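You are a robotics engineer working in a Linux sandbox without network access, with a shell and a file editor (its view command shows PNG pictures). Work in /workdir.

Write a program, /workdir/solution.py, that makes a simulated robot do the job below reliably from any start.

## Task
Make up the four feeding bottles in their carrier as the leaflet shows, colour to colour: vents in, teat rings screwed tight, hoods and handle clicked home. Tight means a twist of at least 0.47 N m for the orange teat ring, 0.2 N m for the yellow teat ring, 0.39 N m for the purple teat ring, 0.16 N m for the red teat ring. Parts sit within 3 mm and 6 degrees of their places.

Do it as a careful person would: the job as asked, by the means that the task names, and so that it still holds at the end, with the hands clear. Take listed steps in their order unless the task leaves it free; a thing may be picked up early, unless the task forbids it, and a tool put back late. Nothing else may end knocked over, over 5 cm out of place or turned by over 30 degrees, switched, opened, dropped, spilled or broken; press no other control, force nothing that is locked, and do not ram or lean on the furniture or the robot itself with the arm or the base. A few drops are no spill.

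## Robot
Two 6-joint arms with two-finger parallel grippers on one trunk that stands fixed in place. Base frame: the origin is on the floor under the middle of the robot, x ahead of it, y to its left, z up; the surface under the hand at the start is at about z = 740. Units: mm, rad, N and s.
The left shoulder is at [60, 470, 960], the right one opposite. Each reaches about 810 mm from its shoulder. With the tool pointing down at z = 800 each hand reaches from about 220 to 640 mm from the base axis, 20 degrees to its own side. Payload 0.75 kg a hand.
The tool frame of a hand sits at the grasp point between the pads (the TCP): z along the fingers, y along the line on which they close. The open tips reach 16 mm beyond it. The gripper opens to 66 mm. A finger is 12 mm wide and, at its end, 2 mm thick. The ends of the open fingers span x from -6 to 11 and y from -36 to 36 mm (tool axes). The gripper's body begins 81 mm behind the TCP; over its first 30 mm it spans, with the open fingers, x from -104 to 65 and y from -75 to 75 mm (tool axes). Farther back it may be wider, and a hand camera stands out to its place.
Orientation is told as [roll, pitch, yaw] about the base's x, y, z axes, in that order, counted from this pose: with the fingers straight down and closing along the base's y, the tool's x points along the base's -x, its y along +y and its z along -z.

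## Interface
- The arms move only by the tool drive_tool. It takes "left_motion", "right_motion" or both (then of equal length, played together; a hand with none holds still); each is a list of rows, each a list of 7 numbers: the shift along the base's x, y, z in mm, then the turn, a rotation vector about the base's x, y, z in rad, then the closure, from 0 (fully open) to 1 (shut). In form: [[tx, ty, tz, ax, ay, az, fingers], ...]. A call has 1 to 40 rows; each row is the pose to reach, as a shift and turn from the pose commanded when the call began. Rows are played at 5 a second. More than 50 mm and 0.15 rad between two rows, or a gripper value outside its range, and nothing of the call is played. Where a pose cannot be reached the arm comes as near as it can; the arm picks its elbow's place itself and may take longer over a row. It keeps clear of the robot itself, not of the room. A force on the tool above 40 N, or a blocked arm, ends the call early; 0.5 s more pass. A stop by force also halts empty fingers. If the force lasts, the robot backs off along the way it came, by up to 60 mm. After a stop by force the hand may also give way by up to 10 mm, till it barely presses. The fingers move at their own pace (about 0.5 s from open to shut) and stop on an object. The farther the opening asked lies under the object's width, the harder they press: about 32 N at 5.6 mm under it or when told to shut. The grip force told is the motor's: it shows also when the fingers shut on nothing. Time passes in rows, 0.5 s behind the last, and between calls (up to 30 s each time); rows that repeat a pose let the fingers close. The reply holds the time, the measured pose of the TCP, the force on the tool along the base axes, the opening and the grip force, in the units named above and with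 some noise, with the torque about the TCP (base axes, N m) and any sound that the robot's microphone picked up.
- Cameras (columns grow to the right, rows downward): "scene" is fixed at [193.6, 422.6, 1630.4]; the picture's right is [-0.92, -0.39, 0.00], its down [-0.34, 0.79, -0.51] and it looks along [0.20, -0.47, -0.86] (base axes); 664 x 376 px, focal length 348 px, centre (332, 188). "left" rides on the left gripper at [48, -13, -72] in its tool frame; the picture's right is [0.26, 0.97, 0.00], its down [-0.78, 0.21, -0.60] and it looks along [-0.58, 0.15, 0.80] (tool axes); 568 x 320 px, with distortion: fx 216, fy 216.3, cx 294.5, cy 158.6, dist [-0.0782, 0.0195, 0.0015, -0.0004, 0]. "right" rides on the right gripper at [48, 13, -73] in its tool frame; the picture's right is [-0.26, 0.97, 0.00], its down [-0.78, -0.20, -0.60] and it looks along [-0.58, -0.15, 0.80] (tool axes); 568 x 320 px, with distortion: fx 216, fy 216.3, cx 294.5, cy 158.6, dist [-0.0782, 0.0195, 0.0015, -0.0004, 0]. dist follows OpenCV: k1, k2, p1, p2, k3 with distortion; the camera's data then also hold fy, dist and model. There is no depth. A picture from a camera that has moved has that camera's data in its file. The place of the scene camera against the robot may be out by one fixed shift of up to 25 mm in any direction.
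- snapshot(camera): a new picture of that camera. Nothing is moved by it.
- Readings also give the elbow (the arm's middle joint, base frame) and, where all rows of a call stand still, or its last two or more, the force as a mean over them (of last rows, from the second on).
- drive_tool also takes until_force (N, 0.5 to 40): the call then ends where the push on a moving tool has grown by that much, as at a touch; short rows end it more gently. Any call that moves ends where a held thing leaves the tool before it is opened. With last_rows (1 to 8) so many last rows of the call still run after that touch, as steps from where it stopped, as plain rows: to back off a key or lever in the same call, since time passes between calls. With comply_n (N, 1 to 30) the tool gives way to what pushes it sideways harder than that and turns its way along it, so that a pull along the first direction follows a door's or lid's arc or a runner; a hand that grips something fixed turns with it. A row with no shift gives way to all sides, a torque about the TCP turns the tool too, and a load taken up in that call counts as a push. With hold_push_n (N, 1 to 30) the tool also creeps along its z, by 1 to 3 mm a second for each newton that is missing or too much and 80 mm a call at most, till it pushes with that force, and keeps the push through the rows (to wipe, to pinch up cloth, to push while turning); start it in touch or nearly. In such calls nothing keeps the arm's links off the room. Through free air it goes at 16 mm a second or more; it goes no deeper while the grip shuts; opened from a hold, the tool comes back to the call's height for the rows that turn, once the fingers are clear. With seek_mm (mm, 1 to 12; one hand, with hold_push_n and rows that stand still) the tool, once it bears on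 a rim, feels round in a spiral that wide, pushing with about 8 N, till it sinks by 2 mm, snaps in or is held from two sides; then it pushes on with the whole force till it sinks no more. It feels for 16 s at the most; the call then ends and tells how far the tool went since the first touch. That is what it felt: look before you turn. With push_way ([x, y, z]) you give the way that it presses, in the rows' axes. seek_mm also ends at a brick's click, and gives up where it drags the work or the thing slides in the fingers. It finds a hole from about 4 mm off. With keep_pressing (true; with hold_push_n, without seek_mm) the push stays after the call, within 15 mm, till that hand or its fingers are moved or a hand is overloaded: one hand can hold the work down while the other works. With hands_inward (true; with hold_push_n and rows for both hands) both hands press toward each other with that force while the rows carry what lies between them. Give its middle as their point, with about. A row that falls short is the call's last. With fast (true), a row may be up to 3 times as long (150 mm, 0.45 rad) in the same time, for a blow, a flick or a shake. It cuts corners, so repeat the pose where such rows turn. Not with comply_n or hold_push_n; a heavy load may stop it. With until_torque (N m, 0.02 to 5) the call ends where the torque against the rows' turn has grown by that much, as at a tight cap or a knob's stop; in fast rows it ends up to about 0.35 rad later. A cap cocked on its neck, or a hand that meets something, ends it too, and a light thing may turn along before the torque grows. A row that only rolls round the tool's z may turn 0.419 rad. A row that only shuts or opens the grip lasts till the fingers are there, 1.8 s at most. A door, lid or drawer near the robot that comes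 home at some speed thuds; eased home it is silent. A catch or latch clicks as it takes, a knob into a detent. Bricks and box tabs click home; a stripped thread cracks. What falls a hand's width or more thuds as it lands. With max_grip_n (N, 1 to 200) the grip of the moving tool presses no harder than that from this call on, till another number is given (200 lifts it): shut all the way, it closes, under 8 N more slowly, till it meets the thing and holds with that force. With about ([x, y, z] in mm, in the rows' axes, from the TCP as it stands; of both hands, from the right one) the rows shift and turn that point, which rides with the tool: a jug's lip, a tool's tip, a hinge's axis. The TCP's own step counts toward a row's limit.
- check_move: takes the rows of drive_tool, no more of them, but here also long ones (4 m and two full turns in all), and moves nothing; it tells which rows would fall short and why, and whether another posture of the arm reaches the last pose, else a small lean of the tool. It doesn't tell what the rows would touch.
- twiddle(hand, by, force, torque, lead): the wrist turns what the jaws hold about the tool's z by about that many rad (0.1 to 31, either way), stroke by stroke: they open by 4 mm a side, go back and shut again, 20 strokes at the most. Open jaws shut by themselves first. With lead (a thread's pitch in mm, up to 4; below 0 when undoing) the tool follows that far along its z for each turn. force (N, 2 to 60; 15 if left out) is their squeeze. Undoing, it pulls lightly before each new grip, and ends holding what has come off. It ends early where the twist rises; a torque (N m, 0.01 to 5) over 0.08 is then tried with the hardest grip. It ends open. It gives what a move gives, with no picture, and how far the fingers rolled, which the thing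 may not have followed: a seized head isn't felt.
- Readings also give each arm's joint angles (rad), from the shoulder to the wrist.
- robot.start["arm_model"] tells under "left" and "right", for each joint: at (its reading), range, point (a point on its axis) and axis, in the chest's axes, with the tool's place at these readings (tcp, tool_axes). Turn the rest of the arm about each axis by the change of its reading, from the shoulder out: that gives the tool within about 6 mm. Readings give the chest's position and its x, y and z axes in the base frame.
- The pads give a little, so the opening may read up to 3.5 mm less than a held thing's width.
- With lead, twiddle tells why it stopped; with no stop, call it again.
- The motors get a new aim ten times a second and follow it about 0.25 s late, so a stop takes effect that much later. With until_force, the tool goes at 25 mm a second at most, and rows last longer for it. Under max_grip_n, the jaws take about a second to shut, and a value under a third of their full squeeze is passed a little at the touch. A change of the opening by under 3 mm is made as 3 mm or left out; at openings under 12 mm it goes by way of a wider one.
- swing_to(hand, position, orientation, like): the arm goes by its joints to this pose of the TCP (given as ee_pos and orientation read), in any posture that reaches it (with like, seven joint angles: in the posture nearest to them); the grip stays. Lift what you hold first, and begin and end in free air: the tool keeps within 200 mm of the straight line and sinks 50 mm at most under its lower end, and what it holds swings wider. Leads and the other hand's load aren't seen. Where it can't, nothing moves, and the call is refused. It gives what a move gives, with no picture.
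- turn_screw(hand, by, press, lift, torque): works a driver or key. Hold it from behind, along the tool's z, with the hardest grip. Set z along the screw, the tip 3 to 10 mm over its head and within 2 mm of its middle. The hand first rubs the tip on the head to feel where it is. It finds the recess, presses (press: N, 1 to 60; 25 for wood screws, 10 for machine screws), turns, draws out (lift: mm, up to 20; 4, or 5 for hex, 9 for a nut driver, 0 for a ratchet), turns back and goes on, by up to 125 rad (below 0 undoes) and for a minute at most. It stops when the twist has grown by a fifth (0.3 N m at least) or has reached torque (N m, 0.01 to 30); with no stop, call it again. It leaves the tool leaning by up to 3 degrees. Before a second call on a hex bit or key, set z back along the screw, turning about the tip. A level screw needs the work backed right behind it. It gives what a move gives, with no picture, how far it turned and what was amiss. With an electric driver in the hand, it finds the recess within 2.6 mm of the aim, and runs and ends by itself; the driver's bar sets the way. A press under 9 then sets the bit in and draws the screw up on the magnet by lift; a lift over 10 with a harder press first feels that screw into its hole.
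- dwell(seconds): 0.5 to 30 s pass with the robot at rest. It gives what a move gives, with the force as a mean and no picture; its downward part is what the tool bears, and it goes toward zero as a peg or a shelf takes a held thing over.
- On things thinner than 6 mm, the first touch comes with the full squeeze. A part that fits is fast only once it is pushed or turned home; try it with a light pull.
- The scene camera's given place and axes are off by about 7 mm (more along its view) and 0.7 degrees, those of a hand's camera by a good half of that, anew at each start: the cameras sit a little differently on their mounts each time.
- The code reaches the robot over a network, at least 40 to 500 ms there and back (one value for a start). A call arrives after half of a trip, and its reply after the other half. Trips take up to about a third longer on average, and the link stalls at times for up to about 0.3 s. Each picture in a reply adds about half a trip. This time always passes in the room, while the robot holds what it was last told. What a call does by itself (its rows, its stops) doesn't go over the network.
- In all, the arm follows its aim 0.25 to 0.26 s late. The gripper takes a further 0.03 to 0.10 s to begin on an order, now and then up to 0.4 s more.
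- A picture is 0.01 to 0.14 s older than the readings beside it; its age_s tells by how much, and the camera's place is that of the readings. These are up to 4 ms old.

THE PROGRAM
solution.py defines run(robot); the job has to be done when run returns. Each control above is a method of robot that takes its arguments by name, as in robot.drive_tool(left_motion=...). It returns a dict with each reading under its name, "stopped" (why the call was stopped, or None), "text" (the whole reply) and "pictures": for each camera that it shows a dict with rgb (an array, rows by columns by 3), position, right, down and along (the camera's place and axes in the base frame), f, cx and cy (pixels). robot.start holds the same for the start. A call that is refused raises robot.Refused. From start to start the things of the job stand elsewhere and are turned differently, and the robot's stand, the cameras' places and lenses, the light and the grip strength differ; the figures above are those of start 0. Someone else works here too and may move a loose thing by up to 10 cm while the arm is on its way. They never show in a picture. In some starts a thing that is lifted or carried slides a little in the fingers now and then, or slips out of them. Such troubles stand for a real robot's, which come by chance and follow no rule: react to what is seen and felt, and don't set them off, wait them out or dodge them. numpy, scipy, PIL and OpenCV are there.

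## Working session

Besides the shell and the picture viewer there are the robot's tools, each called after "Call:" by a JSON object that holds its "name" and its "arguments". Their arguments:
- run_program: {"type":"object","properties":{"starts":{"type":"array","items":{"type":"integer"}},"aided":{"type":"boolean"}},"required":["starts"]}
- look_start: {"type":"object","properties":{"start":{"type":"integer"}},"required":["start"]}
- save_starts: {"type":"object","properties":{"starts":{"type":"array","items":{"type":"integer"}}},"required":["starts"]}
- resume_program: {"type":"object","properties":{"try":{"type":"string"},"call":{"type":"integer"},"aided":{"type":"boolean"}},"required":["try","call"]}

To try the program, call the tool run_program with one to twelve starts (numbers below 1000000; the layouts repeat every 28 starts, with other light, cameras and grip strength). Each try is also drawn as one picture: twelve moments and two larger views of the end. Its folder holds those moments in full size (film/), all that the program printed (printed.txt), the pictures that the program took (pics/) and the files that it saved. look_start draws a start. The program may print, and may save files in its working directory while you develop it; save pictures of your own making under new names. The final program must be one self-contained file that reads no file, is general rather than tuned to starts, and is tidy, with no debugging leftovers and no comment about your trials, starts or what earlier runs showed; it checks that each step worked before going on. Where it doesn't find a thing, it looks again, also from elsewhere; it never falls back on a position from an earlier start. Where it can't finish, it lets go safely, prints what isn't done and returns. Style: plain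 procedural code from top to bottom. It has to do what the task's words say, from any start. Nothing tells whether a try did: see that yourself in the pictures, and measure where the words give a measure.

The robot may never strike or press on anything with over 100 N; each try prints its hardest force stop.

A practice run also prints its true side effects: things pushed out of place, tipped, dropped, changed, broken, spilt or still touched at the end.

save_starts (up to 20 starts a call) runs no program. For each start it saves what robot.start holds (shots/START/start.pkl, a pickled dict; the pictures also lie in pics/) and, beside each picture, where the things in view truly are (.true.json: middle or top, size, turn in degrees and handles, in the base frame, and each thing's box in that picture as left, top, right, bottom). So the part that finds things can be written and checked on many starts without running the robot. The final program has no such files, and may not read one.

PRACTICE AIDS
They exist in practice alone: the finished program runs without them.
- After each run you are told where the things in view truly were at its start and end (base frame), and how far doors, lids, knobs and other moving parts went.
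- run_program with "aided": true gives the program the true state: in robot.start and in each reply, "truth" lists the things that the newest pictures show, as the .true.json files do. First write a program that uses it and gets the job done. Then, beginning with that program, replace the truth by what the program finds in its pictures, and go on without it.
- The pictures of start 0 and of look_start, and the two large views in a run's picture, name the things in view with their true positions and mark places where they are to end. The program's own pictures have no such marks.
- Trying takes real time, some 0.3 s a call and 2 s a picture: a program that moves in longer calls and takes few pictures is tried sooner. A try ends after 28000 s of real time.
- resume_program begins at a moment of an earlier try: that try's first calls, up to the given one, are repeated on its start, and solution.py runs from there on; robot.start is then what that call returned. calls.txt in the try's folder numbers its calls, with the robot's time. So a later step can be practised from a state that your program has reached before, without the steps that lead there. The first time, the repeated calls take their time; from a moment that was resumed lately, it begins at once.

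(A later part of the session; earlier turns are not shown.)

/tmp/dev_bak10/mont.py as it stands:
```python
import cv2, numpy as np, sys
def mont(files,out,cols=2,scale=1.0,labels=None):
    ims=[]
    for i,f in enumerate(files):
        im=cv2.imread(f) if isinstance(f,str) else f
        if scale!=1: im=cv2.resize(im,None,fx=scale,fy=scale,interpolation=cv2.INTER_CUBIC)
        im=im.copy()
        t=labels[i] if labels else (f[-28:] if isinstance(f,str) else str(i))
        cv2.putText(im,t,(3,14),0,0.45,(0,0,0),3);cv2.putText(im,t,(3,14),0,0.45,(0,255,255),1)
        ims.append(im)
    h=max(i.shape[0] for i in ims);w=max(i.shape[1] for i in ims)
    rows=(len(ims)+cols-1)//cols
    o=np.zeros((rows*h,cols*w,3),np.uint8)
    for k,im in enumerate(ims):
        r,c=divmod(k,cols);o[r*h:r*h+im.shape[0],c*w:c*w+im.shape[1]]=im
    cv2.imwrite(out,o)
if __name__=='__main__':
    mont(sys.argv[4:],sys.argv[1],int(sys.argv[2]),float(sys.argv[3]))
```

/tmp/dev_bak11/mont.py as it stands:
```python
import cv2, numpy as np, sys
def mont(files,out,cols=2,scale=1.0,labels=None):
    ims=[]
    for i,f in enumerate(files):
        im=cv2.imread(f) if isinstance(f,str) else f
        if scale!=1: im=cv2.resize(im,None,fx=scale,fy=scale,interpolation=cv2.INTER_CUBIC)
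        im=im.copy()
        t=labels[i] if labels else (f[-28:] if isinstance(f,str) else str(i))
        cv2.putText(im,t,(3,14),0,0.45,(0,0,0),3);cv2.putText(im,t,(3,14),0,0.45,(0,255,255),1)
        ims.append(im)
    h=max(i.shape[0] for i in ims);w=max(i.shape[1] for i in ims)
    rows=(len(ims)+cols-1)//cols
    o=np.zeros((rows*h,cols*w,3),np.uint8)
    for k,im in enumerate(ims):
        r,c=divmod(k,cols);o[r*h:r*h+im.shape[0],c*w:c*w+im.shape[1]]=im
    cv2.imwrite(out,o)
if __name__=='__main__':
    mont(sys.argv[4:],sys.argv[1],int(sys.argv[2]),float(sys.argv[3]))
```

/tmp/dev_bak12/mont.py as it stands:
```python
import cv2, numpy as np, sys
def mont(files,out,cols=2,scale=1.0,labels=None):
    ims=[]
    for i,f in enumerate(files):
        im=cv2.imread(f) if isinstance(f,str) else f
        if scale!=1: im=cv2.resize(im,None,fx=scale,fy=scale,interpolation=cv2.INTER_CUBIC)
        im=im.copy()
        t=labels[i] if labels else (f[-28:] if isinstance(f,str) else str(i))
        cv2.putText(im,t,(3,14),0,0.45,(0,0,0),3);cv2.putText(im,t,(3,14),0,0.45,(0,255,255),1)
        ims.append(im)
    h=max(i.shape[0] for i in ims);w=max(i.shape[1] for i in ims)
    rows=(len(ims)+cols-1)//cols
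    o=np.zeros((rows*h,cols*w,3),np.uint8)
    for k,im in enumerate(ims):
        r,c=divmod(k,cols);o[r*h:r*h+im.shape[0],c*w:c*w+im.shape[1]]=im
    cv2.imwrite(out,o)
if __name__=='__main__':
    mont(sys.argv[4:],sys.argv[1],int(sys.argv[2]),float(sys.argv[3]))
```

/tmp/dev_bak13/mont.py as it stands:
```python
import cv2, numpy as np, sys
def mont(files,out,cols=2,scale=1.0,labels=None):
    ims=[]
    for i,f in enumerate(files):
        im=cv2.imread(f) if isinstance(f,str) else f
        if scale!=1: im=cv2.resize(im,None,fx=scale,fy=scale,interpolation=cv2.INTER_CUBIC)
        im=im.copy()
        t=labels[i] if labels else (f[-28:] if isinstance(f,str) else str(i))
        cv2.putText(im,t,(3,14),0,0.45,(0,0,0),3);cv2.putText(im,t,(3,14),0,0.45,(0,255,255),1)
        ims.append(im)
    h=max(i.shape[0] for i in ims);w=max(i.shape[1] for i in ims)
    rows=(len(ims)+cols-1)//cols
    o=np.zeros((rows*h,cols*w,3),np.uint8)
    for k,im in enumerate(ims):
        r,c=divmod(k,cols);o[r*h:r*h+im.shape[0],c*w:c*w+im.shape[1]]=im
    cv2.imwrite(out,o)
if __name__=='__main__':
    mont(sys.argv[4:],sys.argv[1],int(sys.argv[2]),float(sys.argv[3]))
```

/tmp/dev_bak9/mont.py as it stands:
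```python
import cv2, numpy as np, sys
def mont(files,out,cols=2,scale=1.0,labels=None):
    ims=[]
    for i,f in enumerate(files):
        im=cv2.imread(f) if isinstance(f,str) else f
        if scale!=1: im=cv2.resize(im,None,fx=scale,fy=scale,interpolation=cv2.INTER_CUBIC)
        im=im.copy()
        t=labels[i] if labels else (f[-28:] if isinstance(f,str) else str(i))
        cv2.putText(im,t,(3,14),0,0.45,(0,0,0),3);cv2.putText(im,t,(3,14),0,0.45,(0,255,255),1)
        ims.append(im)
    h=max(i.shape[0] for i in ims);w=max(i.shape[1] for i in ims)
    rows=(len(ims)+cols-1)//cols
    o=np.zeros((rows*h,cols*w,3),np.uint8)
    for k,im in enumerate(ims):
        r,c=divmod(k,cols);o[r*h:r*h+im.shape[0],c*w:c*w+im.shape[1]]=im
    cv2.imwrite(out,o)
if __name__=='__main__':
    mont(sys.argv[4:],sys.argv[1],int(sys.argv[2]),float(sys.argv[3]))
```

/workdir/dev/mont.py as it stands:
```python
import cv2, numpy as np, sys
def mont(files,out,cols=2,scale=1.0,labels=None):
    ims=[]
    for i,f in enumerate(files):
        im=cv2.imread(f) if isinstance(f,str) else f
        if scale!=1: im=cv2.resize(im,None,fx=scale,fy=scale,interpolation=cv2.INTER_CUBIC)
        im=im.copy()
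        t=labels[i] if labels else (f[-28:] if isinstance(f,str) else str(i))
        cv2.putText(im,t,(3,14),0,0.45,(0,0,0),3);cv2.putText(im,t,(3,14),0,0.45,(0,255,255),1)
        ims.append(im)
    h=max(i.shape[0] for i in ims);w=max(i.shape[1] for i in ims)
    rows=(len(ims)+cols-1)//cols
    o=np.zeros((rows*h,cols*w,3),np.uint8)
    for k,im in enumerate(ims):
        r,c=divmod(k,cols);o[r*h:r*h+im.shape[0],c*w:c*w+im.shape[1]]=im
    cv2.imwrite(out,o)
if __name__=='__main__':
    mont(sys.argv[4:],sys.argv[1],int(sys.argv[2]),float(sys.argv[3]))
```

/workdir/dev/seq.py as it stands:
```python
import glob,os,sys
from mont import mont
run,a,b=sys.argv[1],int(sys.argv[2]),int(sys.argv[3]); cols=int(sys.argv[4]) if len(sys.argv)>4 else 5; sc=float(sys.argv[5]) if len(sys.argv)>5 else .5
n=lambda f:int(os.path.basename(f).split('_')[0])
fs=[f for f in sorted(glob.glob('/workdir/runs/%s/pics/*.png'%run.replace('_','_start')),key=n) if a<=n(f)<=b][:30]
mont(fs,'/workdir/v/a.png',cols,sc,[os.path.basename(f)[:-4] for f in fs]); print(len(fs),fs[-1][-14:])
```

View /workdir/v/a.png

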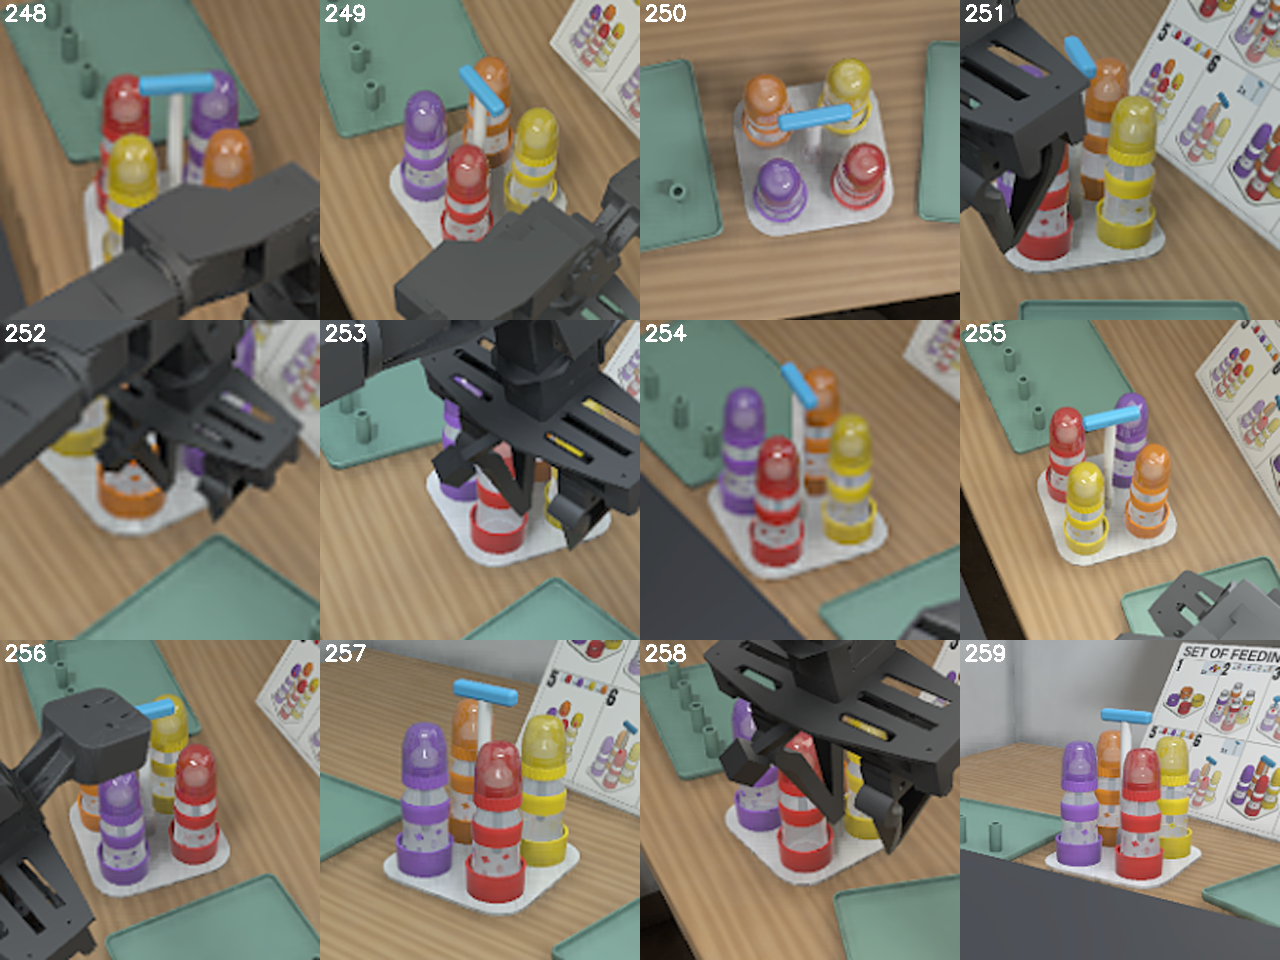

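```bash
cd /workdir/dev; cat > last.py <<'E'
import glob,os,sys
from mont import mont
n=lambda f:int(os.path.basename(f).split('_')[0])
fs=[];ls=[]
for run in sys.argv[1:]:
    g=sorted(glob.glob('/workdir/runs/%s/pics/*.png'%run.replace('_','_start')),key=n)[-3:]
    fs+=g; ls+=[run+' '+os.path.basename(f)[:-4] for f in g]
mont(fs,'/workdir/v/a.png',3,.9,ls); print(ls)
E
python3 last.py 050_252 050_253 050_258; ls /workdir/runs/050_start248; cat /workdir/runs/050_start248/printed.txt | tail -40
```

```text
['050_252 929_left', '050_252 945_right', '050_252 946_left', '050_253 911_left', '050_253 928_right', '050_253 929_left', '050_258 912_left', '050_258 928_right', '050_258 929_left']
calls.txt
film
film.png
pics
printed.txt
solution.py
```

View /workdir/v/a.png

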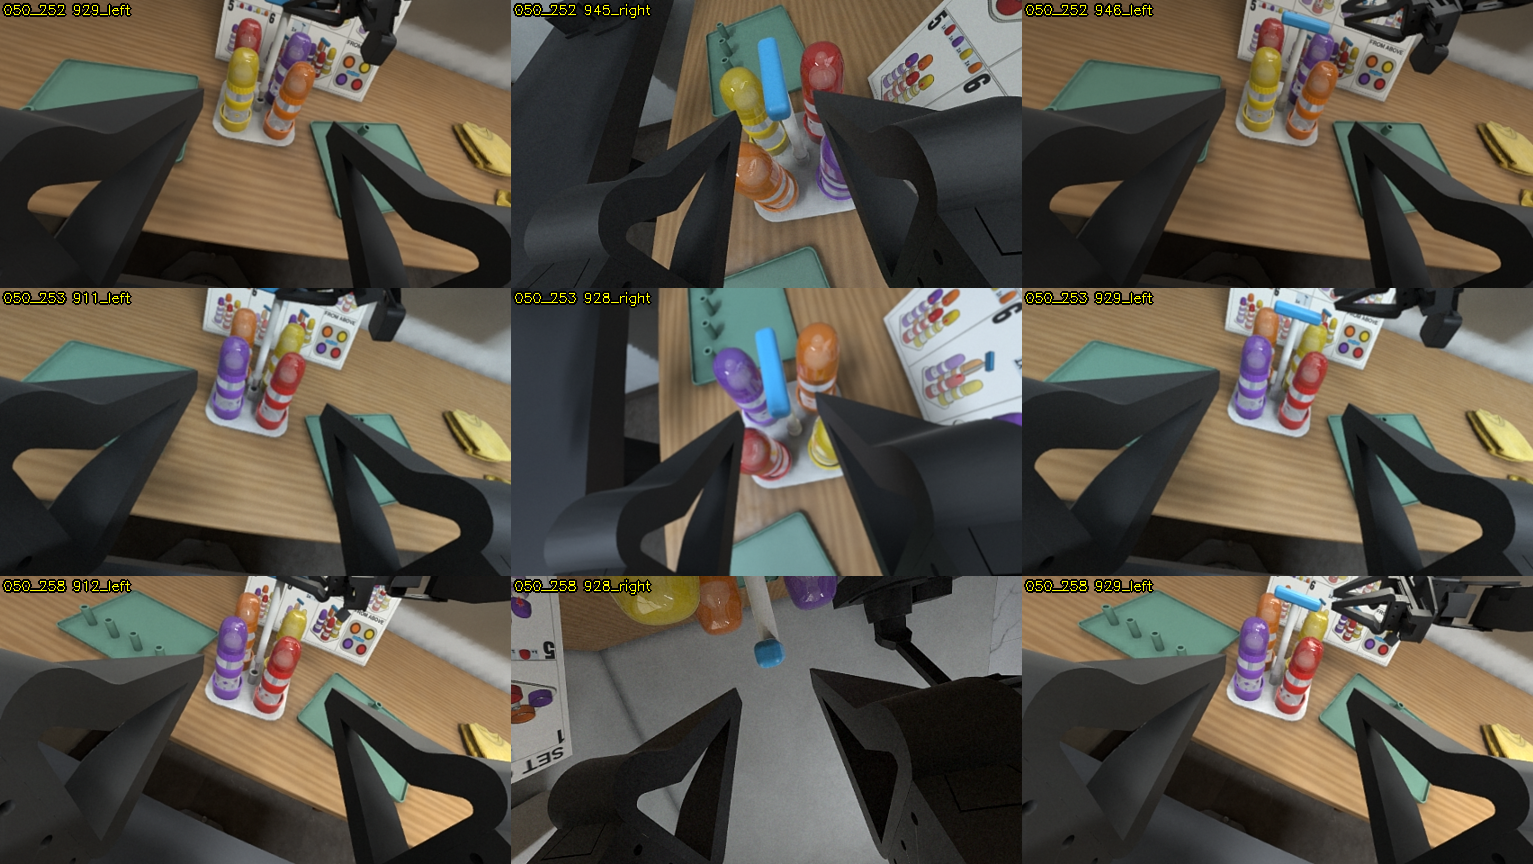

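```bash
cd /workdir/dev; python3 seq.py 050_248 235 420 5 .55; wc -c /workdir/runs/050_start*/printed.txt /workdir/runs/049_start*/printed.txt
```

```text
30 /349_right.png
0 /workdir/runs/050_start248/printed.txt
0 /workdir/runs/050_start249/printed.txt
0 /workdir/runs/050_start250/printed.txt
0 /workdir/runs/050_start251/printed.txt
0 /workdir/runs/050_start252/printed.txt
0 /workdir/runs/050_start253/printed.txt
0 /workdir/runs/050_start254/printed.txt
0 /workdir/runs/050_start255/printed.txt
0 /workdir/runs/050_start256/printed.txt
0 /workdir/runs/050_start257/printed.txt
0 /workdir/runs/050_start258/printed.txt
0 /workdir/runs/050_start259/printed.txt
0 /workdir/runs/049_start236/printed.txt
0 /workdir/runs/049_start237/printed.txt
0 /workdir/runs/049_start238/printed.txt
0 /workdir/runs/049_start239/printed.txt
0 /workdir/runs/049_start240/printed.txt
0 /workdir/runs/049_start241/printed.txt
0 /workdir/runs/049_start242/printed.txt
0 /workdir/runs/049_start243/printed.txt
0 /workdir/runs/049_start244/printed.txt
0 /workdir/runs/049_start245/printed.txt
0 /workdir/runs/049_start246/printed.txt
0 /workdir/runs/049_start247/printed.txt
0 total
```

View /workdir/v/a.png

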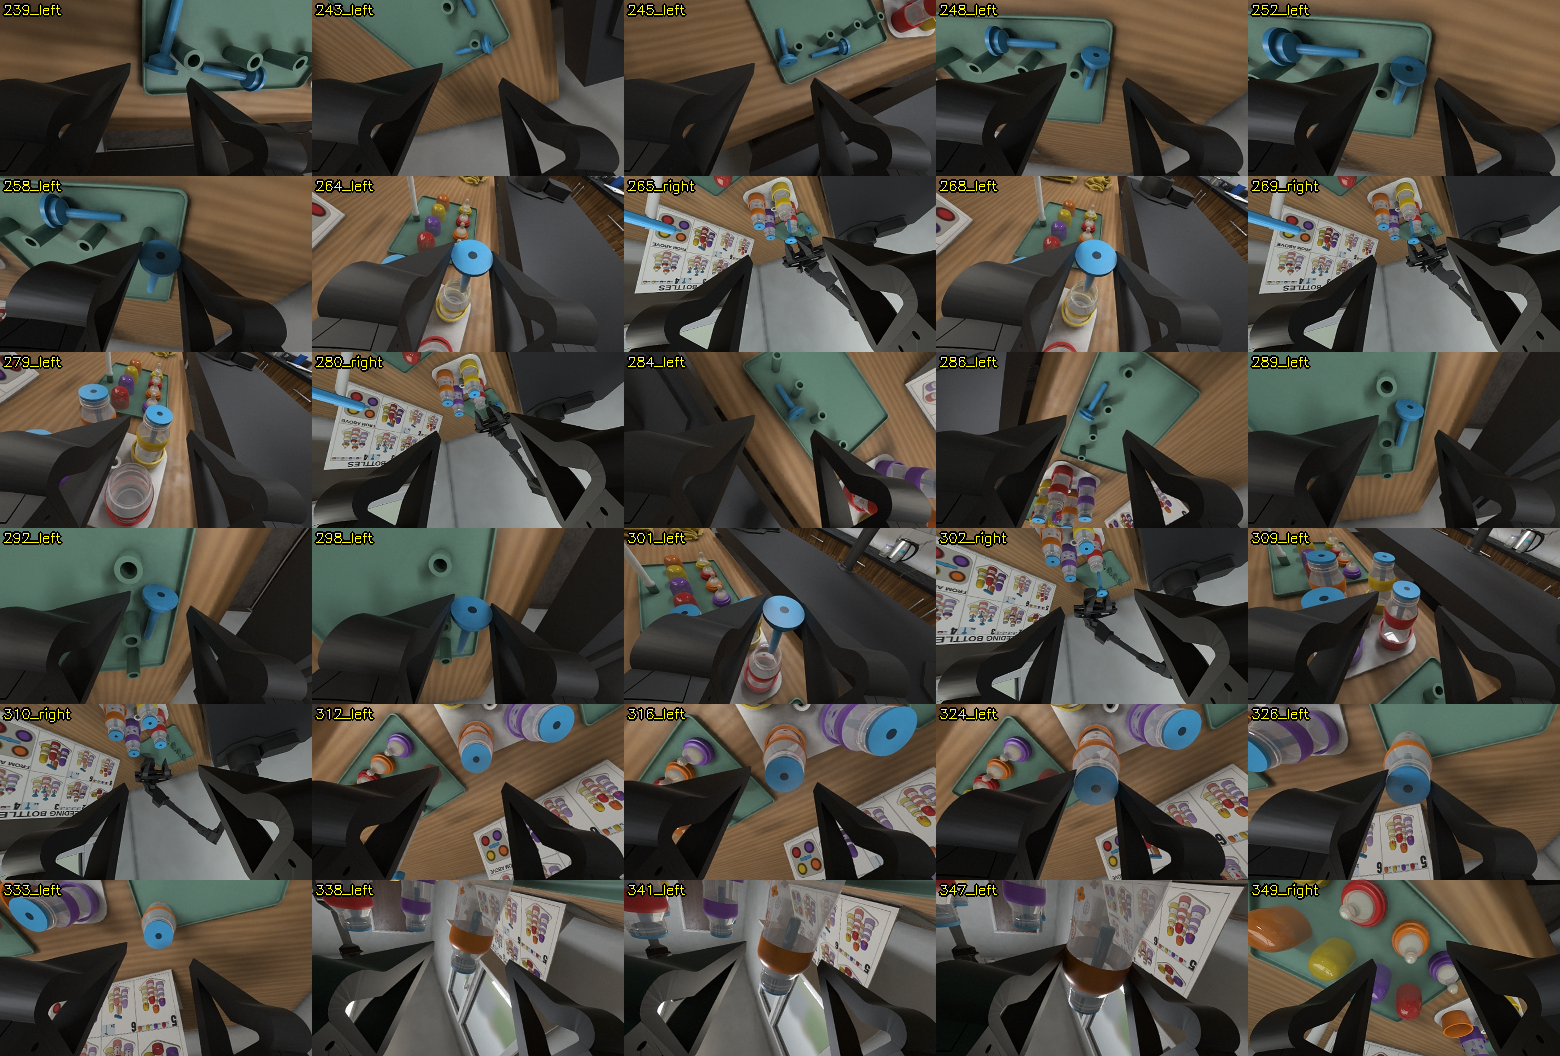

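```bash
cd /workdir/dev; python3 seq.py 050_248 540 700 6 .45; head -c 1200 /workdir/runs/050_start248/calls.txt; echo; for d in /workdir/runs/049_start* /workdir/runs/050_start*; do echo "$(basename $d) calls=$(wc -l < $d/calls.txt) left_tool=$(grep -ci 'left the tool' $d/calls.txt) thud=$(grep -ci 'thud' $d/calls.txt) same=$(cmp -s $d/solution.py /workdir/solution.py && echo y || echo n)"; done
```

```text
30 s/658_left.png
1 2.2 s drive_tool
2 2.6 s snapshot
3 5.6 s drive_tool
4 6.0 s snapshot
5 10.8 s drive_tool
6 11.2 s snapshot
7 13.8 s drive_tool
8 14.2 s snapshot
9 17.1 s drive_tool
10 17.5 s snapshot
11 20.6 s drive_tool
12 21.0 s snapshot
13 23.6 s drive_tool
14 24.1 s snapshot
15 28.1 s drive_tool
16 28.5 s snapshot
17 32.4 s drive_tool
18 32.8 s snapshot
19 35.8 s drive_tool
20 36.2 s snapshot
21 39.4 s drive_tool
22 39.8 s snapshot
23 42.5 s drive_tool
24 43.0 s snapshot
25 47.9 s drive_tool
26 48.4 s snapshot
27 50.3 s drive_tool
28 51.7 s drive_tool
29 53.0 s drive_tool
30 53.4 s snapshot
31 55.5 s drive_tool
32 56.8 s drive_tool
33 58.1 s drive_tool
34 59.4 s drive_tool
35 61.2 s drive_tool
36 63.0 s drive_tool
37 63.4 s snapshot
38 68.2 s drive_tool
39 70.3 s drive_tool
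40 70.8 s snapshot
41 71.9 s snapshot
42 73.7 s drive_tool
43 75.0 s drive_tool
44 76.2 s drive_tool
45 76.6 s snapshot
46 77.4 s snapshot
47 79.2 s drive_tool
48 80.5 s drive_tool
49 81.8 s drive_tool
50 83.7 s drive_tool
51 85.3 s drive_tool
52 86.6 s drive_tool
53 88.1 s drive_tool
54 90.0 s drive_tool
55 90.4 s snapshot
56 91.2 s snapshot
57 96.0 s drive_tool
58 96.4 s snapshot
59 98.4 s drive_tool
60 99.8 s drive_to
049_start236 calls=810 left_tool=0 thud=0 same=y
049_start237 calls=874 left_tool=0 thud=0 same=y
049_start238 calls=926 left_tool=0 thud=0 same=y
049_start239 calls=907 left_tool=0 thud=0 same=y
049_start240 calls=966 left_tool=0 thud=0 same=y
049_start241 calls=972 left_tool=0 thud=0 same=y
049_start242 calls=914 left_tool=0 thud=0 same=y
049_start243 calls=908 left_tool=0 thud=0 same=y
049_start244 calls=872 left_tool=0 thud=0 same=y
049_start245 calls=868 left_tool=0 thud=0 same=y
049_start246 calls=1137 left_tool=0 thud=0 same=y
049_start247 calls=846 left_tool=0 thud=0 same=y
050_start248 calls=876 left_tool=0 thud=0 same=y
050_start249 calls=921 left_tool=0 thud=0 same=y
050_start250 calls=936 left_tool=0 thud=0 same=y
050_start251 calls=878 left_tool=0 thud=0 same=y
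050_start252 calls=888 left_tool=0 thud=0 same=y
050_start253 calls=869 left_tool=0 thud=0 same=y
050_start254 calls=936 left_tool=0 thud=0 same=y
050_start255 calls=847 left_tool=0 thud=0 same=y
050_start256 calls=982 left_tool=0 thud=0 same=y
050_start257 calls=936 left_tool=0 thud=0 same=y
050_start258 calls=870 left_tool=0 thud=0 same=y
050_start259 calls=953 left_tool=0 thud=0 same=y
```

View /workdir/v/a.png

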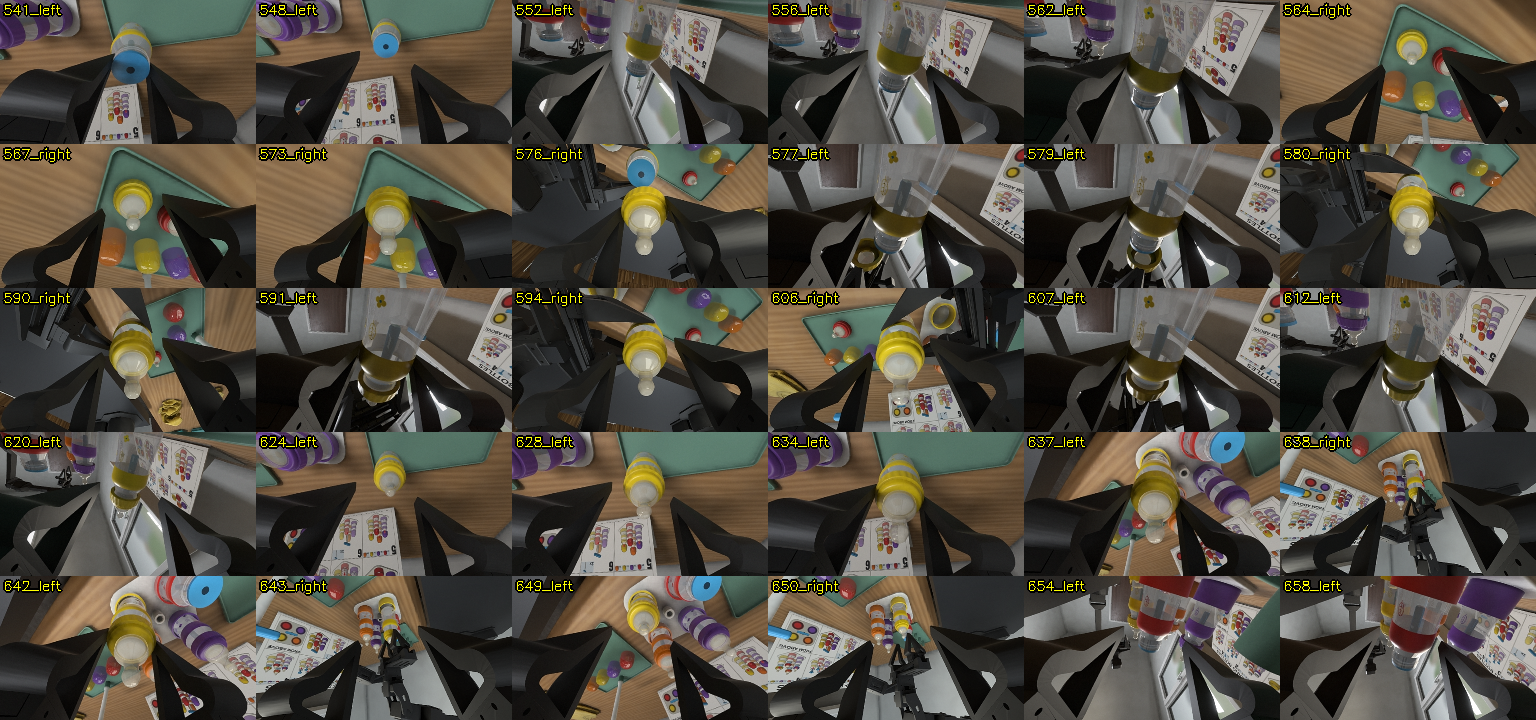

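```bash
cd /workdir/dev; python3 seq.py 050_248 659 760 6 .45; python3 -m py_compile /workdir/solution.py && echo compiles
```

```text
28 /760_right.png
compiles
```

View /workdir/v/a.png

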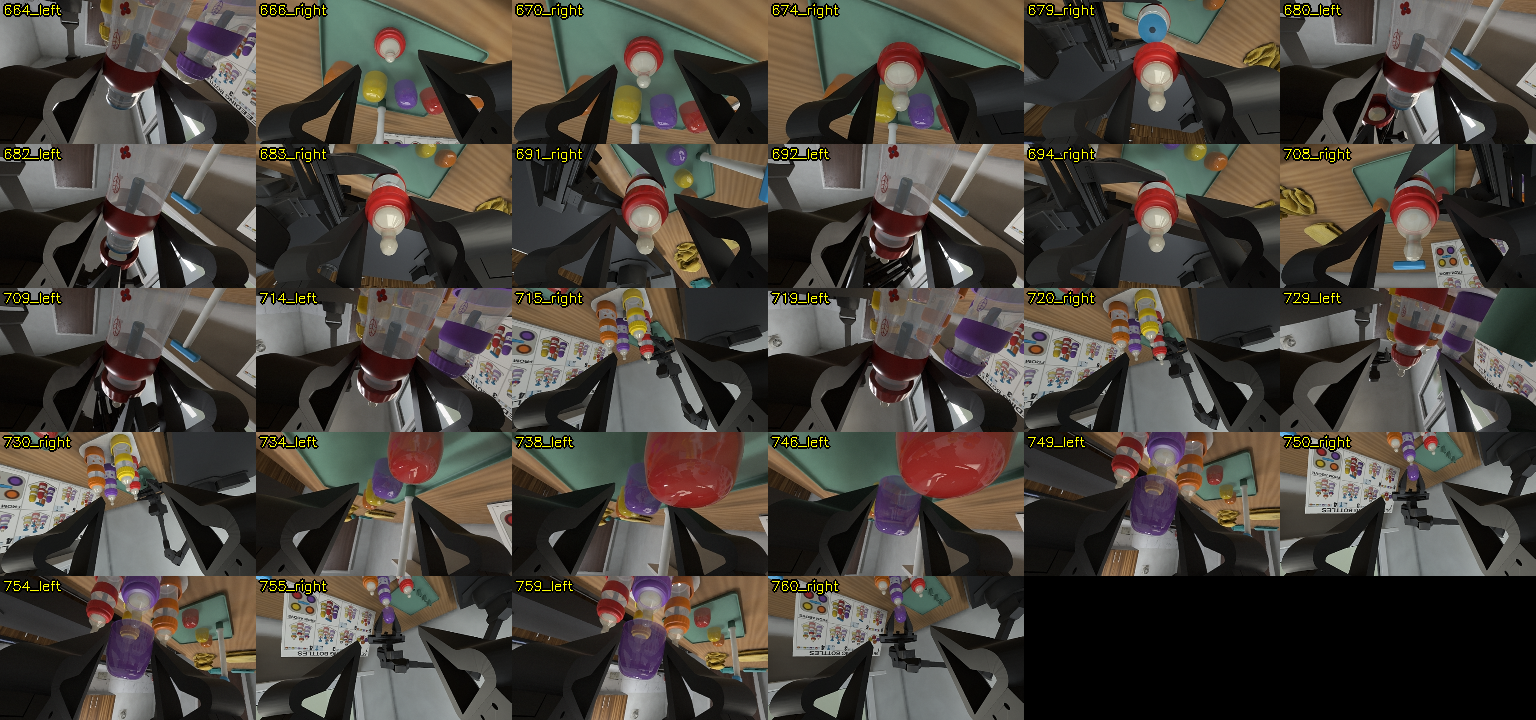

